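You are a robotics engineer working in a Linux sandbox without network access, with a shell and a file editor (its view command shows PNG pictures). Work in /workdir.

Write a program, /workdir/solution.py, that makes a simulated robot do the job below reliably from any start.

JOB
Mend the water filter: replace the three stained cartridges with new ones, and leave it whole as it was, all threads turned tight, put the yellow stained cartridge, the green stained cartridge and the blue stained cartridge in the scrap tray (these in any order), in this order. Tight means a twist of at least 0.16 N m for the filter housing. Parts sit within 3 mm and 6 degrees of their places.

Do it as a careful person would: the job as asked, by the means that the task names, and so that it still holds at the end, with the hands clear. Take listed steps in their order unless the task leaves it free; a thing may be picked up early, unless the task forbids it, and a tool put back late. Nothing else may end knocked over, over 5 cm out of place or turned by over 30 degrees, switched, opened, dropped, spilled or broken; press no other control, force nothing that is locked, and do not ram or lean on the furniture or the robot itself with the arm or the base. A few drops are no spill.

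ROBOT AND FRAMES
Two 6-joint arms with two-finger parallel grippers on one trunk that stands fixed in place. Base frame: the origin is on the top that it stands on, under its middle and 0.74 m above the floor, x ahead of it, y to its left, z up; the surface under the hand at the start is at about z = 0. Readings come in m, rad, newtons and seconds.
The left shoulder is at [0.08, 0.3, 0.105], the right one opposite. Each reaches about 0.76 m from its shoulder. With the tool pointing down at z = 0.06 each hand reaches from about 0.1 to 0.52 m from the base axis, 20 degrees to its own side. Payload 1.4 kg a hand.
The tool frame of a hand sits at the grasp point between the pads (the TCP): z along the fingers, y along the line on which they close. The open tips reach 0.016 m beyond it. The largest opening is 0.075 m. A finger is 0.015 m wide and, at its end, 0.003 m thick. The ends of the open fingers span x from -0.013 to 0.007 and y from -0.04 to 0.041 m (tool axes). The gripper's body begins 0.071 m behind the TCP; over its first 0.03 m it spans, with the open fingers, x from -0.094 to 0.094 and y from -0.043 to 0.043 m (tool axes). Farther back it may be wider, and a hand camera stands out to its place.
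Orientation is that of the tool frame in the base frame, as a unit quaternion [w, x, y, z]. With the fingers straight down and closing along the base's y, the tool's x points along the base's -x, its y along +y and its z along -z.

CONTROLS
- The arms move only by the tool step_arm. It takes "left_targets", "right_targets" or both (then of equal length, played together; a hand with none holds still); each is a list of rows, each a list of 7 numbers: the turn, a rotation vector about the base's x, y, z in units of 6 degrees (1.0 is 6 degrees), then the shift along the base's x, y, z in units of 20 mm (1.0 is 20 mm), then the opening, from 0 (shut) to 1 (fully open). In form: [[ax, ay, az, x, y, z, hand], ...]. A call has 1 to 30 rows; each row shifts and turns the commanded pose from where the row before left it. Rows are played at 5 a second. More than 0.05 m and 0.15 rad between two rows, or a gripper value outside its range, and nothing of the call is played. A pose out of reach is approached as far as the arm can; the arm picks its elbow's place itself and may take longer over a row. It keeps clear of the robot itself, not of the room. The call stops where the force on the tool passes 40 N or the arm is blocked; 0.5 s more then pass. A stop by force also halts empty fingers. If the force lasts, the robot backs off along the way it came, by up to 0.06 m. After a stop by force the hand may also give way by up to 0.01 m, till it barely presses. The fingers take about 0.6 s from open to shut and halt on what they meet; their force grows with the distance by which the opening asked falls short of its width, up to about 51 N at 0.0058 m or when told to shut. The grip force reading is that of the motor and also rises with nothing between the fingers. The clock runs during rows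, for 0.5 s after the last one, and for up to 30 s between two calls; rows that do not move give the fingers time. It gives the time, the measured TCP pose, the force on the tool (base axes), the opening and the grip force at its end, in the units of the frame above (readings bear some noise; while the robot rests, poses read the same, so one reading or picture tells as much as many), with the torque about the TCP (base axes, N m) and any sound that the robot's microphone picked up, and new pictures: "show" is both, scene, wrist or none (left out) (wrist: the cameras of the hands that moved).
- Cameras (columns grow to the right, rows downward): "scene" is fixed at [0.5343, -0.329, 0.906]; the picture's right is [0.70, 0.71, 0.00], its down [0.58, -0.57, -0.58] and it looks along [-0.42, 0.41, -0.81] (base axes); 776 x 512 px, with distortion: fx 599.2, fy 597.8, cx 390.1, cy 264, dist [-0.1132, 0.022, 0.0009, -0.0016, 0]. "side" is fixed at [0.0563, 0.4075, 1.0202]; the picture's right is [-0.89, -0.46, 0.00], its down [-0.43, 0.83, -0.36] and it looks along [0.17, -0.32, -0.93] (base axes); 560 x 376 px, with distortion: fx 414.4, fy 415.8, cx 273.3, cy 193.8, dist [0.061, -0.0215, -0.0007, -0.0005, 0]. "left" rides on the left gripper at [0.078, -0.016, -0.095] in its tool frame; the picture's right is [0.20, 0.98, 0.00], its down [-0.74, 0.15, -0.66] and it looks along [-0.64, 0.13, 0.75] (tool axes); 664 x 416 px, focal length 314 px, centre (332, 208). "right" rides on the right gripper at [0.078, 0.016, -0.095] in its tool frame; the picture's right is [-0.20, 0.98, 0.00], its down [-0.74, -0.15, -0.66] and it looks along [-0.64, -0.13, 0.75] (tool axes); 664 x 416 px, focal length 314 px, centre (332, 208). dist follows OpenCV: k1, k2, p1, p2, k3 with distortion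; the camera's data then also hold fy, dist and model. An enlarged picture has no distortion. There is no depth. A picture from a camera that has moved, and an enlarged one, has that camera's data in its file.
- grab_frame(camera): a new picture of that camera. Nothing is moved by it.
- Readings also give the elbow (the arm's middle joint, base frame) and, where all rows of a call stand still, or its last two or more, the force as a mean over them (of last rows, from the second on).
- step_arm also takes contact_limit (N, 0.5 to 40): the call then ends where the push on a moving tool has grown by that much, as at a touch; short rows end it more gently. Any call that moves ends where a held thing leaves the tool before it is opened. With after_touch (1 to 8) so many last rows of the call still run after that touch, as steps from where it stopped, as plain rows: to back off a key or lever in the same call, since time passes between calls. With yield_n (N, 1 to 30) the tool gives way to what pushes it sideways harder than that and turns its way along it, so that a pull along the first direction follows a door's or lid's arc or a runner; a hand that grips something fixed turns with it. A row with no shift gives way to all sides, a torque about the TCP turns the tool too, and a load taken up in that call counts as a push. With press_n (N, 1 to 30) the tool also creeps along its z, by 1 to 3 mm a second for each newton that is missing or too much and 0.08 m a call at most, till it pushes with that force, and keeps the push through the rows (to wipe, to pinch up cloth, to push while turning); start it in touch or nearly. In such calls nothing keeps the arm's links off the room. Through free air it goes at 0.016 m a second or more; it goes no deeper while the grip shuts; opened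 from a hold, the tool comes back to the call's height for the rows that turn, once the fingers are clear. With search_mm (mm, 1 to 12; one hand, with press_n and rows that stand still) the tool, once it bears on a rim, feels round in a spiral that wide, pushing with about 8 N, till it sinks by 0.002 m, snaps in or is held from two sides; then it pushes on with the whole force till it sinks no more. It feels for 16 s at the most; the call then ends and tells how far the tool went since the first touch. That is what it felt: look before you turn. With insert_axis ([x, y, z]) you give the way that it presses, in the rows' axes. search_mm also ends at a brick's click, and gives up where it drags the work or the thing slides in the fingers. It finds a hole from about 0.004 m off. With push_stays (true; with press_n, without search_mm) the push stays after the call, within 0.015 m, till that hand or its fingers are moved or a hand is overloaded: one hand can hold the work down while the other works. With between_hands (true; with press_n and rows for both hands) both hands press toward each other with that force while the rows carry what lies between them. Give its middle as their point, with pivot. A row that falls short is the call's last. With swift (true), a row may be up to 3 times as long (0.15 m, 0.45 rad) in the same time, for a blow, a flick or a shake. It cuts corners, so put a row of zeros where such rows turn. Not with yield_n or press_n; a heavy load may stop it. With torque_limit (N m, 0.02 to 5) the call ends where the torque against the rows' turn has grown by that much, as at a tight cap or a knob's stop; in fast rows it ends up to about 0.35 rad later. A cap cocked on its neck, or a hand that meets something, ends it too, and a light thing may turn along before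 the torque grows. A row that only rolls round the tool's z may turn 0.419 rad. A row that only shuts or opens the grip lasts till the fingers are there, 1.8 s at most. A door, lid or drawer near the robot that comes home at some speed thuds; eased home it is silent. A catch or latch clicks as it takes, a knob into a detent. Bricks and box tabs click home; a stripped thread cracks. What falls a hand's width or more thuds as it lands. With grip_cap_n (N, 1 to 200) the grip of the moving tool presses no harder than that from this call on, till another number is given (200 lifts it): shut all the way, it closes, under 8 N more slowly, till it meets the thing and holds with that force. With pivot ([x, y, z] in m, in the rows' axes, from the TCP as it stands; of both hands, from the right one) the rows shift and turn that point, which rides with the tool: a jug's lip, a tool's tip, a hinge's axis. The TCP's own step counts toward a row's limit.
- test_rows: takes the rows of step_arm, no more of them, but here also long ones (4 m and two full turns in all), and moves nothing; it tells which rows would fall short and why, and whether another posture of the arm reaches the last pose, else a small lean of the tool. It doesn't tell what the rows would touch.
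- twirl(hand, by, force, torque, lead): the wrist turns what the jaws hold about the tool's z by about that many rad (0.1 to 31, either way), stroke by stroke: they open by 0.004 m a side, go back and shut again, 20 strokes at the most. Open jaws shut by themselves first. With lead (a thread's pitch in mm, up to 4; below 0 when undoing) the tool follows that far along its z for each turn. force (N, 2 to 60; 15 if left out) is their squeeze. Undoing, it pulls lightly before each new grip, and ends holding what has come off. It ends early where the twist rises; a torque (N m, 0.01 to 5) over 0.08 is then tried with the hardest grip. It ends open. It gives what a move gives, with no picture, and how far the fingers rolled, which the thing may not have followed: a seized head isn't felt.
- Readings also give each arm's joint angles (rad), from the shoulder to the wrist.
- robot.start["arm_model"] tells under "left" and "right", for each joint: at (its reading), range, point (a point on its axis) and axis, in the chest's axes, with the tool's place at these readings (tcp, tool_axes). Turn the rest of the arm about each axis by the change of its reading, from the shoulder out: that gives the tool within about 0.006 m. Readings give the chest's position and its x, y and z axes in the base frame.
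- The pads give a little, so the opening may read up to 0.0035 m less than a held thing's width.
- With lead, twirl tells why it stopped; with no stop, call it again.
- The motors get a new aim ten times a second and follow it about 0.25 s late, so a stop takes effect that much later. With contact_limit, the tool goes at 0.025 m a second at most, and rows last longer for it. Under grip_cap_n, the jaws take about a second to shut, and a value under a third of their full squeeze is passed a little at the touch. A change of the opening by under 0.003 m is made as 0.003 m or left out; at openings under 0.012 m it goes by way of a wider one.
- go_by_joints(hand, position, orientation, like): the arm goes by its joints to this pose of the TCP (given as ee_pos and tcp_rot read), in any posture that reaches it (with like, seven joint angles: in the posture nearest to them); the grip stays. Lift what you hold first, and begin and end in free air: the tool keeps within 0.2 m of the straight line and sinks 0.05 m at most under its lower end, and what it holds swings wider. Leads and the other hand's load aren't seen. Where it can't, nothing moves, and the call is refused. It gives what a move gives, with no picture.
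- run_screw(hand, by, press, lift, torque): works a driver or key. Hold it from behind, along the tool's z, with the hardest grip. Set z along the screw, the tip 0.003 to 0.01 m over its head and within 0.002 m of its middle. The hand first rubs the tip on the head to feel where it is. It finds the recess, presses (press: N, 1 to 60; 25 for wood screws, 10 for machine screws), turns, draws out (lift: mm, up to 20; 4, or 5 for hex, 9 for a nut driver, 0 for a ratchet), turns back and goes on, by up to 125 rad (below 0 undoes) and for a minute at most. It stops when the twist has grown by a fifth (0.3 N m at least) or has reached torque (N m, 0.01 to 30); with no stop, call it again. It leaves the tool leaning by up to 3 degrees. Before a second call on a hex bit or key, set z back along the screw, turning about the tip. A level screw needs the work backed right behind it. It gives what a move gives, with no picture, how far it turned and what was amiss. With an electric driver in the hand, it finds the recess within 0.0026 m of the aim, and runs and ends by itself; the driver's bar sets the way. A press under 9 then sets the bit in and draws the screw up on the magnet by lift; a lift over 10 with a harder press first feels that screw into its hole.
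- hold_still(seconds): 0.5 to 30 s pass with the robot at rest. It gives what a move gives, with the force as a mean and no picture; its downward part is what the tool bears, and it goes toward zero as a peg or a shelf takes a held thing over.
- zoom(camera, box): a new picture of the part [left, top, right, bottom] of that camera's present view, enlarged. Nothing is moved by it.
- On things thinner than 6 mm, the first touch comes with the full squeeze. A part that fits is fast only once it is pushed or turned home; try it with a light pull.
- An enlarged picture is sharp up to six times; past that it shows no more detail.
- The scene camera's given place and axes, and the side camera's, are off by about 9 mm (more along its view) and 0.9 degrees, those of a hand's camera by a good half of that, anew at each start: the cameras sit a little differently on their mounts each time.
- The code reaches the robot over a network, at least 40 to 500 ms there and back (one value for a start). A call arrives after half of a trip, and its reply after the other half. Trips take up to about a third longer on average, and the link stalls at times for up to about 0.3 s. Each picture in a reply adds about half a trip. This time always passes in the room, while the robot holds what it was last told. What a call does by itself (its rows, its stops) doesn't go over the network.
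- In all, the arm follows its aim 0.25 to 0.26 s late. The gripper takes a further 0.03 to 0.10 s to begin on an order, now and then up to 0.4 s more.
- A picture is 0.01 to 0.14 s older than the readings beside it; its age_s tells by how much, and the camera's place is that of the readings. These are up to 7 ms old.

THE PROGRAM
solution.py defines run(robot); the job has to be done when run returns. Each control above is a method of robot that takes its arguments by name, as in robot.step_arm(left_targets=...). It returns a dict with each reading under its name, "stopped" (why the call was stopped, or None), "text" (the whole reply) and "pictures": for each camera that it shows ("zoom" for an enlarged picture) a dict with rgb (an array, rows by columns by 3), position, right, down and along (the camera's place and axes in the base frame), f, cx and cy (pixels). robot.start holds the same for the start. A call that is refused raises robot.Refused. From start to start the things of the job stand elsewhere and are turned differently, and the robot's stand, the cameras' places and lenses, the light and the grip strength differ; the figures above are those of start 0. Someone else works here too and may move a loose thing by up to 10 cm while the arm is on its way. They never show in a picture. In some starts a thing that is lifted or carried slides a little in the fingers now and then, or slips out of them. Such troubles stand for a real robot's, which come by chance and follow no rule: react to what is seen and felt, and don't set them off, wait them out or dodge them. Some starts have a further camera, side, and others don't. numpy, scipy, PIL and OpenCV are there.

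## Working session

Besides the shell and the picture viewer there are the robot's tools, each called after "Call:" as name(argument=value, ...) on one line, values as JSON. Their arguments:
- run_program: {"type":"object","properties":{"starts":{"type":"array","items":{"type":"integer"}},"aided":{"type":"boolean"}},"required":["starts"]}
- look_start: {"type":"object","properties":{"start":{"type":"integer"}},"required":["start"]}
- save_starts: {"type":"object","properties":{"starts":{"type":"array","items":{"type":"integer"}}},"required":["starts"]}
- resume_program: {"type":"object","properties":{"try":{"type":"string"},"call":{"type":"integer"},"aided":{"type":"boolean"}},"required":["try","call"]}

Start 0 reads:
t: 0.0
left_ee_pos: [0.4002, 0.2916, 0.1152]
left_tcp_rot: [0.002, -0.003, 1.0, -0.011]
left_contact_force: [-0.2, 1.2, -1.1]
left_moment: [0.04, 0.0, 0.04]
left_finger_gap: 0.075
left_finger_force: 0.1
left_joint angles: [0.01, 0.435, 0.0, 1.332, 1.37, 1.548, 0.019]
left_elbow: [0.191, 0.2991, 0.3441]
right_ee_pos: [0.3983, -0.2932, 0.1224]
right_tcp_rot: [-0.006, 0.004, 1.0, 0.009]
right_contact_force: [-0.4, 0.4, -0.5]
right_moment: [-0.02, -0.03, -0.06]
right_finger_gap: 0.075
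right_finger_force: 0.1
right_joint angles: [0.009, 0.447, 0.0, 1.29, 1.417, 1.553, 0.017]
right_elbow: [0.1941, -0.299, 0.343]
chest position: [0.0, 0.0001, 0.105]
chest axes: [[1.0, 0.0, 0.0], [0.0, 1.0, 0.0], [0.0, 0.0, 1.0]]
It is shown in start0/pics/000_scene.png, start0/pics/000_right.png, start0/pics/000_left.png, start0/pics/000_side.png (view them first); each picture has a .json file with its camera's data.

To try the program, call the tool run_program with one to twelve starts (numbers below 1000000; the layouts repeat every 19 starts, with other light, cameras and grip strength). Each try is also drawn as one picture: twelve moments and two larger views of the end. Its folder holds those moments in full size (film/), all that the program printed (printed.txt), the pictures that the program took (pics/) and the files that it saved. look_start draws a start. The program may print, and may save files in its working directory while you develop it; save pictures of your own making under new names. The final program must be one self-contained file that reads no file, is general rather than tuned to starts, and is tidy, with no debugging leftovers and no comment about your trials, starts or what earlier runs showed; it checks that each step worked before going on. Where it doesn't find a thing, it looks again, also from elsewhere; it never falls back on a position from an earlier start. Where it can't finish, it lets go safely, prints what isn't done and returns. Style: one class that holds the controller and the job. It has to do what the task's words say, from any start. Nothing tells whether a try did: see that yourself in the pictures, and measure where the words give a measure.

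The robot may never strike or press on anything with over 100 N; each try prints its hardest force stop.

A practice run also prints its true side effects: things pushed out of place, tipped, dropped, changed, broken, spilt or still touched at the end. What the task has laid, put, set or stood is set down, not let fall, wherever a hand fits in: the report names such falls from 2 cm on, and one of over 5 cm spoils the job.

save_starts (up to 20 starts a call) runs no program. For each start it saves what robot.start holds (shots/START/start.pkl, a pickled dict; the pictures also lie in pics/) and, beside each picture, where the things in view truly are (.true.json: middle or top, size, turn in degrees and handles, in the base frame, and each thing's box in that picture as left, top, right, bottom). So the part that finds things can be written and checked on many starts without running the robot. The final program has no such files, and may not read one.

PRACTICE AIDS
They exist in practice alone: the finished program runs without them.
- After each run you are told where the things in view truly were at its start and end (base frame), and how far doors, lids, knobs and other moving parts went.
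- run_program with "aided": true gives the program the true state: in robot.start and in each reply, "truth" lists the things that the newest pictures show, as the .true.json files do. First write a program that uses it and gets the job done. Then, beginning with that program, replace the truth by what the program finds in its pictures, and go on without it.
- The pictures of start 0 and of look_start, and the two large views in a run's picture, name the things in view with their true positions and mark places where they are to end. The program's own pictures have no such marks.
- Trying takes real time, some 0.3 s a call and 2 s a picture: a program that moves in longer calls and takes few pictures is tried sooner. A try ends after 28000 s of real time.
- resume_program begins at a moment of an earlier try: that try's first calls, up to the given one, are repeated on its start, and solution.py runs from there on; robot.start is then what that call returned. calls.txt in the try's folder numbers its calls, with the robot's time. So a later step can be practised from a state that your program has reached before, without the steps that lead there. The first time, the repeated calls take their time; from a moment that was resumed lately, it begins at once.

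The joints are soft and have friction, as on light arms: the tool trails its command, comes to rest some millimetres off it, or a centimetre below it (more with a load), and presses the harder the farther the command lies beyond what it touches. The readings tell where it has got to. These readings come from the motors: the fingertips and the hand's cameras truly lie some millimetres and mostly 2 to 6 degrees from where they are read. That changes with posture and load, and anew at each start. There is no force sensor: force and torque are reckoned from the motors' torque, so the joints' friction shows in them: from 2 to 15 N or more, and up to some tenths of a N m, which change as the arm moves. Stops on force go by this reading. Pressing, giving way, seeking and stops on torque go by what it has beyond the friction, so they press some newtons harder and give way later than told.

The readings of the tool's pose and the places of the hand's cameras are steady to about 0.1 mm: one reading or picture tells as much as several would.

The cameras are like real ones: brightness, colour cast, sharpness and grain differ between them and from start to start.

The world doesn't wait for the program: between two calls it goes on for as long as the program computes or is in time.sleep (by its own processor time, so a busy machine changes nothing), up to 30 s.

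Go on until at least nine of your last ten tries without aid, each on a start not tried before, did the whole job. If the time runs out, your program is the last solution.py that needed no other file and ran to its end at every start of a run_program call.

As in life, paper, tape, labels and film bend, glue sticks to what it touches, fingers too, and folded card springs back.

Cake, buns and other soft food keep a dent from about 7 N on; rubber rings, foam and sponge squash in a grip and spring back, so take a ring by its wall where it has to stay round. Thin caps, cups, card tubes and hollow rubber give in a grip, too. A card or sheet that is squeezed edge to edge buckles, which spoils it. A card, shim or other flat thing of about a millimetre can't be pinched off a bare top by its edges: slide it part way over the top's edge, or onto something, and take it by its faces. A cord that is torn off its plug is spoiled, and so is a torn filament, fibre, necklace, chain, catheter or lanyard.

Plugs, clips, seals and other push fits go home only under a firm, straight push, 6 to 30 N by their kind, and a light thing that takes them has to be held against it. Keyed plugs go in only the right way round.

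```bash
cd /workdir; ls -laR . | head -50; cat start0/pics/*.json; nproc; free -g; python3 -c "import cv2, scipy, numpy; print(cv2.__version__, scipy.__version__, numpy.__version__)"; pip list 2>/dev/null
```

```text
.:
total 16
drwxr-xr-x  4 agent agent 4096 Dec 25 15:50 .
drwxr-xr-x 22 root  root  4096 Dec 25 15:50 ..
drwxr-xr-x  2 agent agent 4096 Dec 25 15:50 pics
drwxr-xr-x  3 agent agent 4096 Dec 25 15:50 start0

./pics:
total 8
drwxr-xr-x 2 agent agent 4096 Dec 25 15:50 .
drwxr-xr-x 4 agent agent 4096 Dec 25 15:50 ..

./start0:
total 12
drwxr-xr-x 3 agent agent 4096 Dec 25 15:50 .
drwxr-xr-x 4 agent agent 4096 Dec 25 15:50 ..
drwxr-xr-x 2 agent agent 4096 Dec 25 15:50 pics

./start0/pics:
total 1700
drwxr-xr-x 2 agent agent   4096 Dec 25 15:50 .
drwxr-xr-x 3 agent agent   4096 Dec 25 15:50 ..
-rw-r--r-- 1 agent agent    198 Jan  1  1970 000_left.json
-rw-r--r-- 1 agent agent 442704 Jan  1  1970 000_left.png
-rw-r--r-- 1 agent agent    197 Jan  1  1970 000_right.json
-rw-r--r-- 1 agent agent 280577 Jan  1  1970 000_right.png
-rw-r--r-- 1 agent agent    274 Jan  1  1970 000_scene.json
-rw-r--r-- 1 agent agent 672130 Jan  1  1970 000_scene.png
-rw-r--r-- 1 agent agent    276 Jan  1  1970 000_side.json
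-rw-r--r-- 1 agent agent 310537 Jan  1  1970 000_side.png
{"position": [0.3221, 0.2774, 0.2105], "right": [-0.2115, 0.9771, -0.023], "down": [0.7351, 0.1746, 0.6551], "along": [0.6442, 0.1216, -0.7552], "f": 313.8, "cx": 332.0, "cy": 208.0, "age_s": 0.042}{"position": [0.3222, -0.2765, 0.2176], "right": [0.2111, 0.9773, 0.014], "down": [0.746, -0.1704, 0.6438], "along": [0.6317, -0.1255, -0.765], "f": 313.8, "cx": 332.0, "cy": 208.0, "age_s": 0.046}{"position": [0.5343, -0.329, 0.906], "right": [0.7003, 0.7139, 0.0], "down": [0.5799, -0.5688, -0.5832], "along": [-0.4164, 0.4084, -0.8123], "f": 599.2, "cx": 390.1, "cy": 264.0, "fy": 597.8, "dist": [-0.1132, 0.022, 0.0009, -0.0016, 0], "model": "radial", "age_s": 0.076}{"position": [0.0563, 0.4075, 1.0202], "right": [-0.8873, -0.4611, 0.0], "down": [-0.43, 0.8276, -0.3609], "along": [0.1664, -0.3202, -0.9326], "f": 414.4, "cx": 273.3, "cy": 193.8, "fy": 415.8, "dist": [0.061, -0.0215, -0.0007, -0.0005, 0], "model": "radial", "age_s": 0.058}2
               total        used        free      shared  buff/cache   available
Mem:               3           0           3           0           0           3
Swap:              0           0           0
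4.12.0 1.16.1 2.3.5
```

View /workdir/start0/pics/000_scene.png

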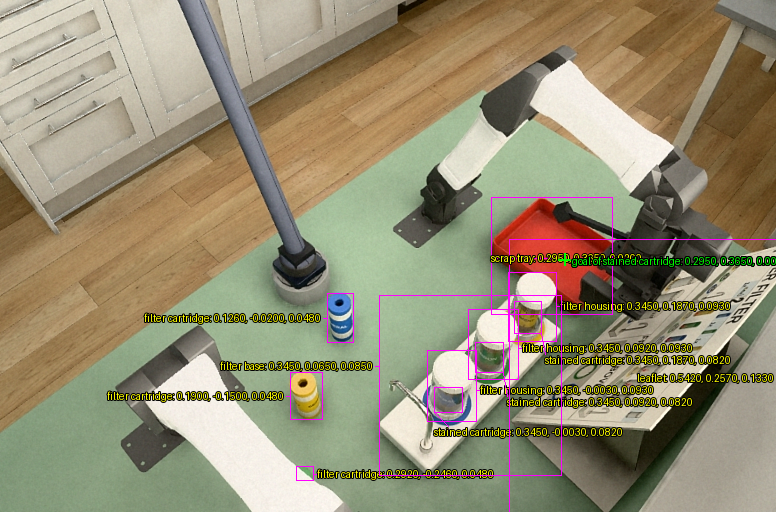

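View /workdir/start0/pics/000_right.png

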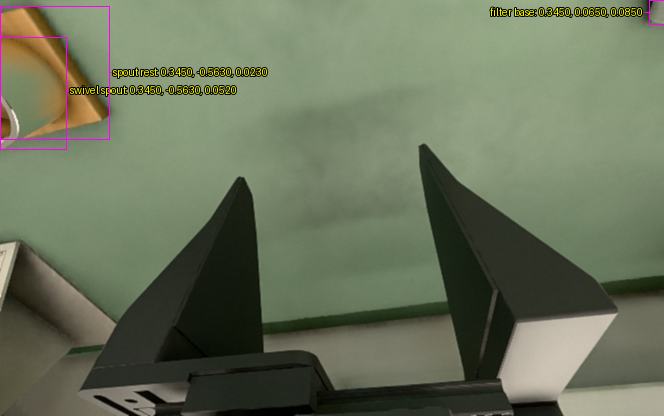

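View /workdir/start0/pics/000_left.png

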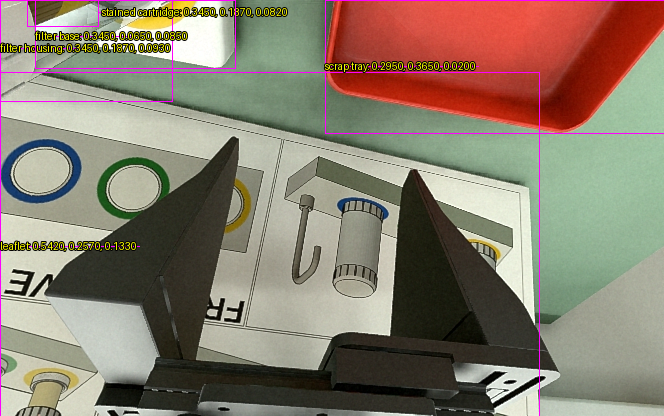

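View /workdir/start0/pics/000_side.png

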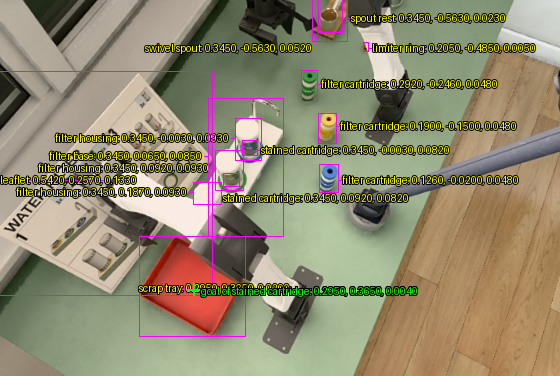

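Call:
save_starts(starts=[0,1,2,3,4,5,6,7,8,9,10,11,12,13,14,15,16,17,18])

```text
shots/0: start.pkl, pics/000_scene.true.json, pics/000_right.true.json, pics/000_left.true.json, pics/000_side.true.json
shots/1: start.pkl, pics/000_scene.true.json, pics/000_right.true.json, pics/000_left.true.json, pics/000_side.true.json
shots/2: start.pkl, pics/000_scene.true.json, pics/000_right.true.json, pics/000_left.true.json, pics/000_side.true.json
shots/3: start.pkl, pics/000_scene.true.json, pics/000_right.true.json, pics/000_left.true.json, pics/000_side.true.json
shots/4: start.pkl, pics/000_scene.true.json, pics/000_right.true.json, pics/000_left.true.json, pics/000_side.true.json
shots/5: start.pkl, pics/000_scene.true.json, pics/000_right.true.json, pics/000_left.true.json, pics/000_side.true.json
shots/6: start.pkl, pics/000_scene.true.json, pics/000_right.true.json, pics/000_left.true.json, pics/000_side.true.json
shots/7: start.pkl, pics/000_scene.true.json, pics/000_right.true.json, pics/000_left.true.json, pics/000_side.true.json
shots/8: start.pkl, pics/000_scene.true.json, pics/000_right.true.json, pics/000_left.true.json, pics/000_side.true.json
shots/9: start.pkl, pics/000_scene.true.json, pics/000_right.true.json, pics/000_left.true.json, pics/000_side.true.json
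shots/10: start.pkl, pics/000_scene.true.json, pics/000_right.true.json, pics/000_left.true.json, pics/000_side.true.json
shots/11: start.pkl, pics/000_scene.true.json, pics/000_right.true.json, pics/000_left.true.json, pics/000_side.true.json
shots/12: start.pkl, pics/000_scene.true.json, pics/000_right.true.json, pics/000_left.true.json, pics/000_side.true.json
shots/13: start.pkl, pics/000_scene.true.json, pics/000_right.true.json, pics/000_left.true.json, pics/000_side.true.json
shots/14: start.pkl, pics/000_scene.true.json, pics/000_right.true.json, pics/000_left.true.json, pics/000_side.true.json
shots/15: start.pkl, pics/000_scene.true.json, pics/000_right.true.json, pics/000_left.true.json, pics/000_side.true.json
shots/16: start.pkl, pics/000_scene.true.json, pics/000_right.true.json, pics/000_left.true.json, pics/000_side.true.json
shots/17: start.pkl, pics/000_scene.true.json, pics/000_right.true.json, pics/000_left.true.json, pics/000_side.true.json
shots/18: start.pkl, pics/000_scene.true.json, pics/000_right.true.json, pics/000_left.true.json, pics/000_side.true.json
```

```bash
cd /workdir; ls shots/0 shots/0/pics; cat shots/0/pics/000_scene.true.json; echo; cat shots/0/pics/000_side.true.json; python3 -c "
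import pickle
s=pickle.load(open('shots/0/start.pkl','rb'))
for k,v in s.items():
    if k=='pictures':
        for c,p in v.items(): print(c,{a:(b if a!='rgb' else b.shape) for a,b in p.items()})
    else: print(k,repr(v))
"
```

```text
shots/0:
pics
start.pkl

shots/0/pics:
000_left.json
000_left.png
000_left.true.json
000_right.json
000_right.png
000_right.true.json
000_scene.json
000_scene.png
000_scene.true.json
000_side.json
000_side.png
000_side.true.json
{"time_s": 0.0, "things": [{"name": "filter cartridge", "centre": [0.19, -0.15, 0.048], "size": [0.036, 0.036, 0.095], "yaw": 37.0, "tilt": 0, "foot_top_z": [0.0, 0.095], "box": [290, 372, 322, 419]}, {"name": "filter cartridge", "centre": [0.292, -0.246, 0.048], "size": [0.036, 0.036, 0.095], "yaw": 110.0, "tilt": 0, "foot_top_z": [0.0, 0.095], "box": [296, 466, 313, 480]}, {"name": "filter cartridge", "centre": [0.126, -0.02, 0.048], "size": [0.036, 0.036, 0.095], "yaw": 104.0, "tilt": 0, "foot_top_z": [0.0, 0.095], "box": [327, 293, 353, 342]}, {"name": "filter housing", "centre": [0.345, 0.187, 0.093], "size": [0.058, 0.058, 0.118], "yaw": -90.0, "tilt": 0, "foot_top_z": [0.034, 0.152], "box": [508, 272, 556, 341]}, {"name": "filter housing", "centre": [0.345, 0.092, 0.093], "size": [0.058, 0.058, 0.118], "yaw": -90.0, "tilt": 0, "foot_top_z": [0.034, 0.152], "box": [468, 309, 518, 379]}, {"name": "filter housing", "centre": [0.345, -0.003, 0.093], "size": [0.058, 0.058, 0.118], "yaw": -90.0, "tilt": 0, "foot_top_z": [0.034, 0.152], "box": [427, 350, 476, 421]}, {"name": "stained cartridge", "centre": [0.345, 0.187, 0.082], "size": [0.036, 0.036, 0.095], "yaw": -90.0, "tilt": 0, "foot_top_z": [0.034, 0.129], "box": [514, 301, 541, 333]}, {"name": "stained cartridge", "centre": [0.345, 0.092, 0.082], "size":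 [0.036, 0.036, 0.095], "yaw": -90.0, "tilt": 0, "foot_top_z": [0.034, 0.129], "box": [475, 342, 503, 372]}, {"name": "stained cartridge", "centre": [0.345, -0.003, 0.082], "size": [0.036, 0.036, 0.095], "yaw": -90.0, "tilt": 0, "foot_top_z": [0.034, 0.129], "box": [434, 387, 462, 412]}, {"name": "filter scrap", "top": [0.295, 0.365, 0.004], "size": [0.154, 0.194], "yaw": -90.0}, {"name": "leaflet", "centre": [0.542, 0.257, 0.133], "size": [0.42, 0.193, 0.265], "yaw": -94.0, "tilt": 0, "foot_top_z": [0.0, 0.265], "box": [509, 239, 799, 517]}, {"name": "scrap tray", "centre": [0.295, 0.365, 0.02], "size": [0.16, 0.2, 0.04], "yaw": -90.0, "tilt": 0, "foot_top_z": [0.0, 0.04], "box": [491, 197, 612, 314]}, {"name": "filter base", "centre": [0.345, 0.065, 0.085], "size": [0.33, 0.105, 0.17], "yaw": -90.0, "tilt": 0, "foot_top_z": [0.0, 0.17], "box": [379, 295, 561, 475]}, {"name": "swivel spout", "centre": [0.345, -0.563, 0.052], "size": [0.053, 0.199, 0.079], "yaw": 0.0, "tilt": 0, "foot_top_z": [0.012, 0.092]}, {"name": "limiter ring", "centre": [0.205, -0.485, 0.005], "size": [0.033, 0.033, 0.009], "yaw": -90.0, "tilt": 0, "foot_top_z": [0.0, 0.009]}, {"name": "spout rest", "centre": [0.345, -0.563, 0.023], "size": [0.07, 0.215, 0.046], "yaw": 0.0, "tilt": 0, "foot_top_z": [0.0, 0.046]}]}
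{"time_s": 0.0, "things": [{"name": "filter cartridge", "centre": [0.19, -0.15, 0.048], "size": [0.036, 0.036, 0.095], "yaw": 37.0, "tilt": 0, "foot_top_z": [0.0, 0.095], "box": [318, 113, 336, 143]}, {"name": "filter cartridge", "centre": [0.292, -0.246, 0.048], "size": [0.036, 0.036, 0.095], "yaw": 110.0, "tilt": 0, "foot_top_z": [0.0, 0.095], "box": [301, 70, 317, 101]}, {"name": "filter cartridge", "centre": [0.126, -0.02, 0.048], "size": [0.036, 0.036, 0.095], "yaw": 104.0, "tilt": 0, "foot_top_z": [0.0, 0.095], "box": [319, 164, 338, 192]}, {"name": "filter housing", "centre": [0.345, 0.187, 0.093], "size": [0.058, 0.058, 0.118], "yaw": -90.0, "tilt": 0, "foot_top_z": [0.034, 0.152], "box": [193, 182, 221, 204]}, {"name": "filter housing", "centre": [0.345, 0.092, 0.093], "size": [0.058, 0.058, 0.118], "yaw": -90.0, "tilt": 0, "foot_top_z": [0.034, 0.152], "box": [215, 150, 243, 190]}, {"name": "filter housing", "centre": [0.345, -0.003, 0.093], "size": [0.058, 0.058, 0.118], "yaw": -90.0, "tilt": 0, "foot_top_z": [0.034, 0.152], "box": [235, 118, 261, 160]}, {"name": "stained cartridge", "centre": [0.345, 0.187, 0.082], "size": [0.036, 0.036, 0.095], "yaw": -90.0, "tilt": 0, "foot_top_z": [0.034, 0.129]}, {"name": "stained cartridge", "centre": [0.345, 0.092, 0.082], "size": [0.036, 0.036, 0.095], "yaw": -90.0, "tilt": 0, "foot_top_z": [0.034, 0.129], "box": [223, 173, 239, 186]}, {"name": "stained cartridge", "centre": [0.345, -0.003, 0.082], "size": [0.036, 0.036, 0.095], "yaw": -90.0, "tilt": 0, "foot_top_z": [0.034, 0.129], "box": [242, 140, 257, 155]}, {"name": "filter scrap", "top": [0.295, 0.365, 0.004], "size": [0.154, 0.194], "yaw": -90.0}, {"name": "leaflet", "centre": [0.542, 0.257, 0.133], "size": [0.42, 0.193, 0.265], "yaw": -94.0, "tilt": 0, "foot_top_z":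 [0.0, 0.265], "box": [-6, 71, 212, 295]}, {"name": "scrap tray", "centre": [0.295, 0.365, 0.02], "size": [0.16, 0.2, 0.04], "yaw": -90.0, "tilt": 0, "foot_top_z": [0.0, 0.04], "box": [139, 236, 245, 336]}, {"name": "filter base", "centre": [0.345, 0.065, 0.085], "size": [0.33, 0.105, 0.17], "yaw": -90.0, "tilt": 0, "foot_top_z": [0.0, 0.17], "box": [208, 98, 283, 236]}, {"name": "swivel spout", "centre": [0.345, -0.563, 0.052], "size": [0.053, 0.199, 0.079], "yaw": 0.0, "tilt": 0, "foot_top_z": [0.012, 0.092], "box": [318, -1, 342, 32]}, {"name": "limiter ring", "centre": [0.205, -0.485, 0.005], "size": [0.033, 0.033, 0.009], "yaw": -90.0, "tilt": 0, "foot_top_z": [0.0, 0.009], "box": [363, 42, 368, 51]}, {"name": "spout rest", "centre": [0.345, -0.563, 0.023], "size": [0.07, 0.215, 0.046], "yaw": 0.0, "tilt": 0, "foot_top_z": [0.0, 0.046], "box": [312, -1, 347, 41]}]}stopped None
text 't: 0.0\nleft_ee_pos: [0.4002, 0.2916, 0.1152]\nleft_tcp_rot: [0.002, -0.003, 1.0, -0.011]\nleft_contact_force: [-0.2, 1.2, -1.1]\nleft_moment: [0.04, 0.0, 0.04]\nleft_finger_gap: 0.075\nleft_finger_force: 0.1\nleft_joint angles: [0.01, 0.435, 0.0, 1.332, 1.37, 1.548, 0.019]\nleft_elbow: [0.191, 0.2991, 0.3441]\nright_ee_pos: [0.3983, -0.2932, 0.1224]\nright_tcp_rot: [-0.006, 0.004, 1.0, 0.009]\nright_contact_force: [-0.4, 0.4, -0.5]\nright_moment: [-0.02, -0.03, -0.06]\nright_finger_gap: 0.075\nright_finger_force: 0.1\nright_joint angles: [0.009, 0.447, 0.0, 1.29, 1.417, 1.553, 0.017]\nright_elbow: [0.1941, -0.299, 0.343]\nchest position: [0.0, 0.0001, 0.105]\nchest axes: [[1.0, 0.0, 0.0], [0.0, 1.0, 0.0], [0.0, 0.0, 1.0]]'
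t 0.0
left_ee_pos [0.4002, 0.2916, 0.1152]
left_tcp_rot [0.002, -0.003, 1.0, -0.011]
left_contact_force [-0.2, 1.2, -1.1]
left_moment [0.04, 0.0, 0.04]
left_finger_gap 0.075
left_finger_force 0.1
left_joint angles [0.01, 0.435, 0.0, 1.332, 1.37, 1.548, 0.019]
left_elbow [0.191, 0.2991, 0.3441]
right_ee_pos [0.3983, -0.2932, 0.1224]
right_tcp_rot [-0.006, 0.004, 1.0, 0.009]
right_contact_force [-0.4, 0.4, -0.5]
right_moment [-0.02, -0.03, -0.06]
right_finger_gap 0.075
right_finger_force 0.1
right_joint angles [0.009, 0.447, 0.0, 1.29, 1.417, 1.553, 0.017]
right_elbow [0.1941, -0.299, 0.343]
chest position [0.0, 0.0001, 0.105]
chest axes [[1.0, 0.0, 0.0], [0.0, 1.0, 0.0], [0.0, 0.0, 1.0]]
scene {'position': array([ 0.5343, -0.329 ,  0.906 ]), 'right': array([0.7003, 0.7139, 0.    ]), 'down': array([ 0.5799, -0.5688, -0.5832]), 'along': array([-0.4164,  0.4084, -0.8123]), 'f': 599.2, 'cx': 390.1, 'cy': 264.0, 'fy': 597.8, 'dist': array([-0.1132,  0.022 ,  0.0009, -0.0016,  0.    ]), 'model': 'radial', 'age_s': 0.076, 'rgb': (512, 776, 3)}
right {'position': array([ 0.3222, -0.2765,  0.2176]), 'right': array([0.2111, 0.9773, 0.014 ]), 'down': array([ 0.746 , -0.1704,  0.6438]), 'along': array([ 0.6317, -0.1255, -0.765 ]), 'f': 313.8, 'cx': 332.0, 'cy': 208.0, 'age_s': 0.046, 'rgb': (416, 664, 3)}
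left {'position': array([0.3221, 0.2774, 0.2105]), 'right': array([-0.2115,  0.9771, -0.023 ]), 'down': array([0.7351, 0.1746, 0.6551]), 'along': array([ 0.6442,  0.1216, -0.7552]), 'f': 313.8, 'cx': 332.0, 'cy': 208.0, 'age_s': 0.042, 'rgb': (416, 664, 3)}
side {'position': array([0.0563, 0.4075, 1.0202]), 'right': array([-0.8873, -0.4611,  0.    ]), 'down': array([-0.43  ,  0.8276, -0.3609]), 'along': array([ 0.1664, -0.3202, -0.9326]), 'f': 414.4, 'cx': 273.3, 'cy': 193.8, 'fy': 415.8, 'dist': array([ 0.061 , -0.0215, -0.0007, -0.0005,  0.    ]), 'model': 'radial', 'age_s': 0.058, 'rgb': (376, 560, 3)}
arm_model {'left': {'at': [0.011, 0.43476, 0.0, 1.33169, 1.37078, 1.54811, 0.01885], 'range': [[-2.58309, 3.01942], [-1.53589, 2.05949], [0.0, 0.0], [0.03491, 3.05433], [-1.53589, 1.53589], [0.03491, 3.10669], [-2.05949, 2.05949]], 'point': [[0.06, 0.3, -0.0409], [0.08, 0.2998, 0.0], [0.08, 0.2998, 0.0], [0.1912, 0.2985, 0.2395], [0.4432, 0.2957, 0.2507], [0.483, 0.2953, 0.1768], [0.4436, 0.2949, 0.1414]], 'axis': [[0.0, 0.0, -1.0], [0.0111, 0.9999, 0.0], [0.0, 0.0, 0.0], [0.0111, 0.9999, 0.0], [0.0111, 0.9999, 0.0], [0.9999, -0.0111, 0.0043], [-0.004, 0.0228, 0.9997]], 'slides': [False, False, False, False, False, False, False], 'tcp': [0.4002, 0.2916, 0.0102], 'tool_axes': [[-1.0, -0.0078, -0.0039], [-0.0077, 0.9997, -0.0228], [0.004, -0.0228, -0.9997]]}, 'right': {'at': [0.00908, 0.44611, 0.0, 1.29015, 1.41791, 1.55352, 0.01833], 'range': [[-2.58309, 3.01942], [-1.53589, 2.05949], [0.0, 0.0], [0.03491, 3.05433], [-1.53589, 1.53589], [0.03491, 3.10669], [-2.05949, 2.05949]], 'point': [[0.06, -0.3, -0.0409], [0.08, -0.2998, 0.0], [0.08, -0.2998, 0.0], [0.1939, -0.2988, 0.2382], [0.4454, -0.2965, 0.257], [0.484, -0.2962, 0.1825], [0.4441, -0.2959, 0.1477]], 'axis': [[0.0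, 0.0, 1.0], [-0.009, 1.0, 0.0], [0.0, 0.0, 0.0], [-0.009, 1.0, 0.0], [-0.009, 1.0, 0.0], [-0.9999, -0.009, 0.0126], [-0.0128, 0.0172, -0.9998]], 'slides': [False, False, False, False, False, False, False], 'tcp': [0.3984, -0.2933, 0.0173], 'tool_axes': [[-0.9999, 0.0092, 0.0129], [0.0094, 0.9998, 0.017], [-0.0128, 0.0172, -0.9998]]}}
```

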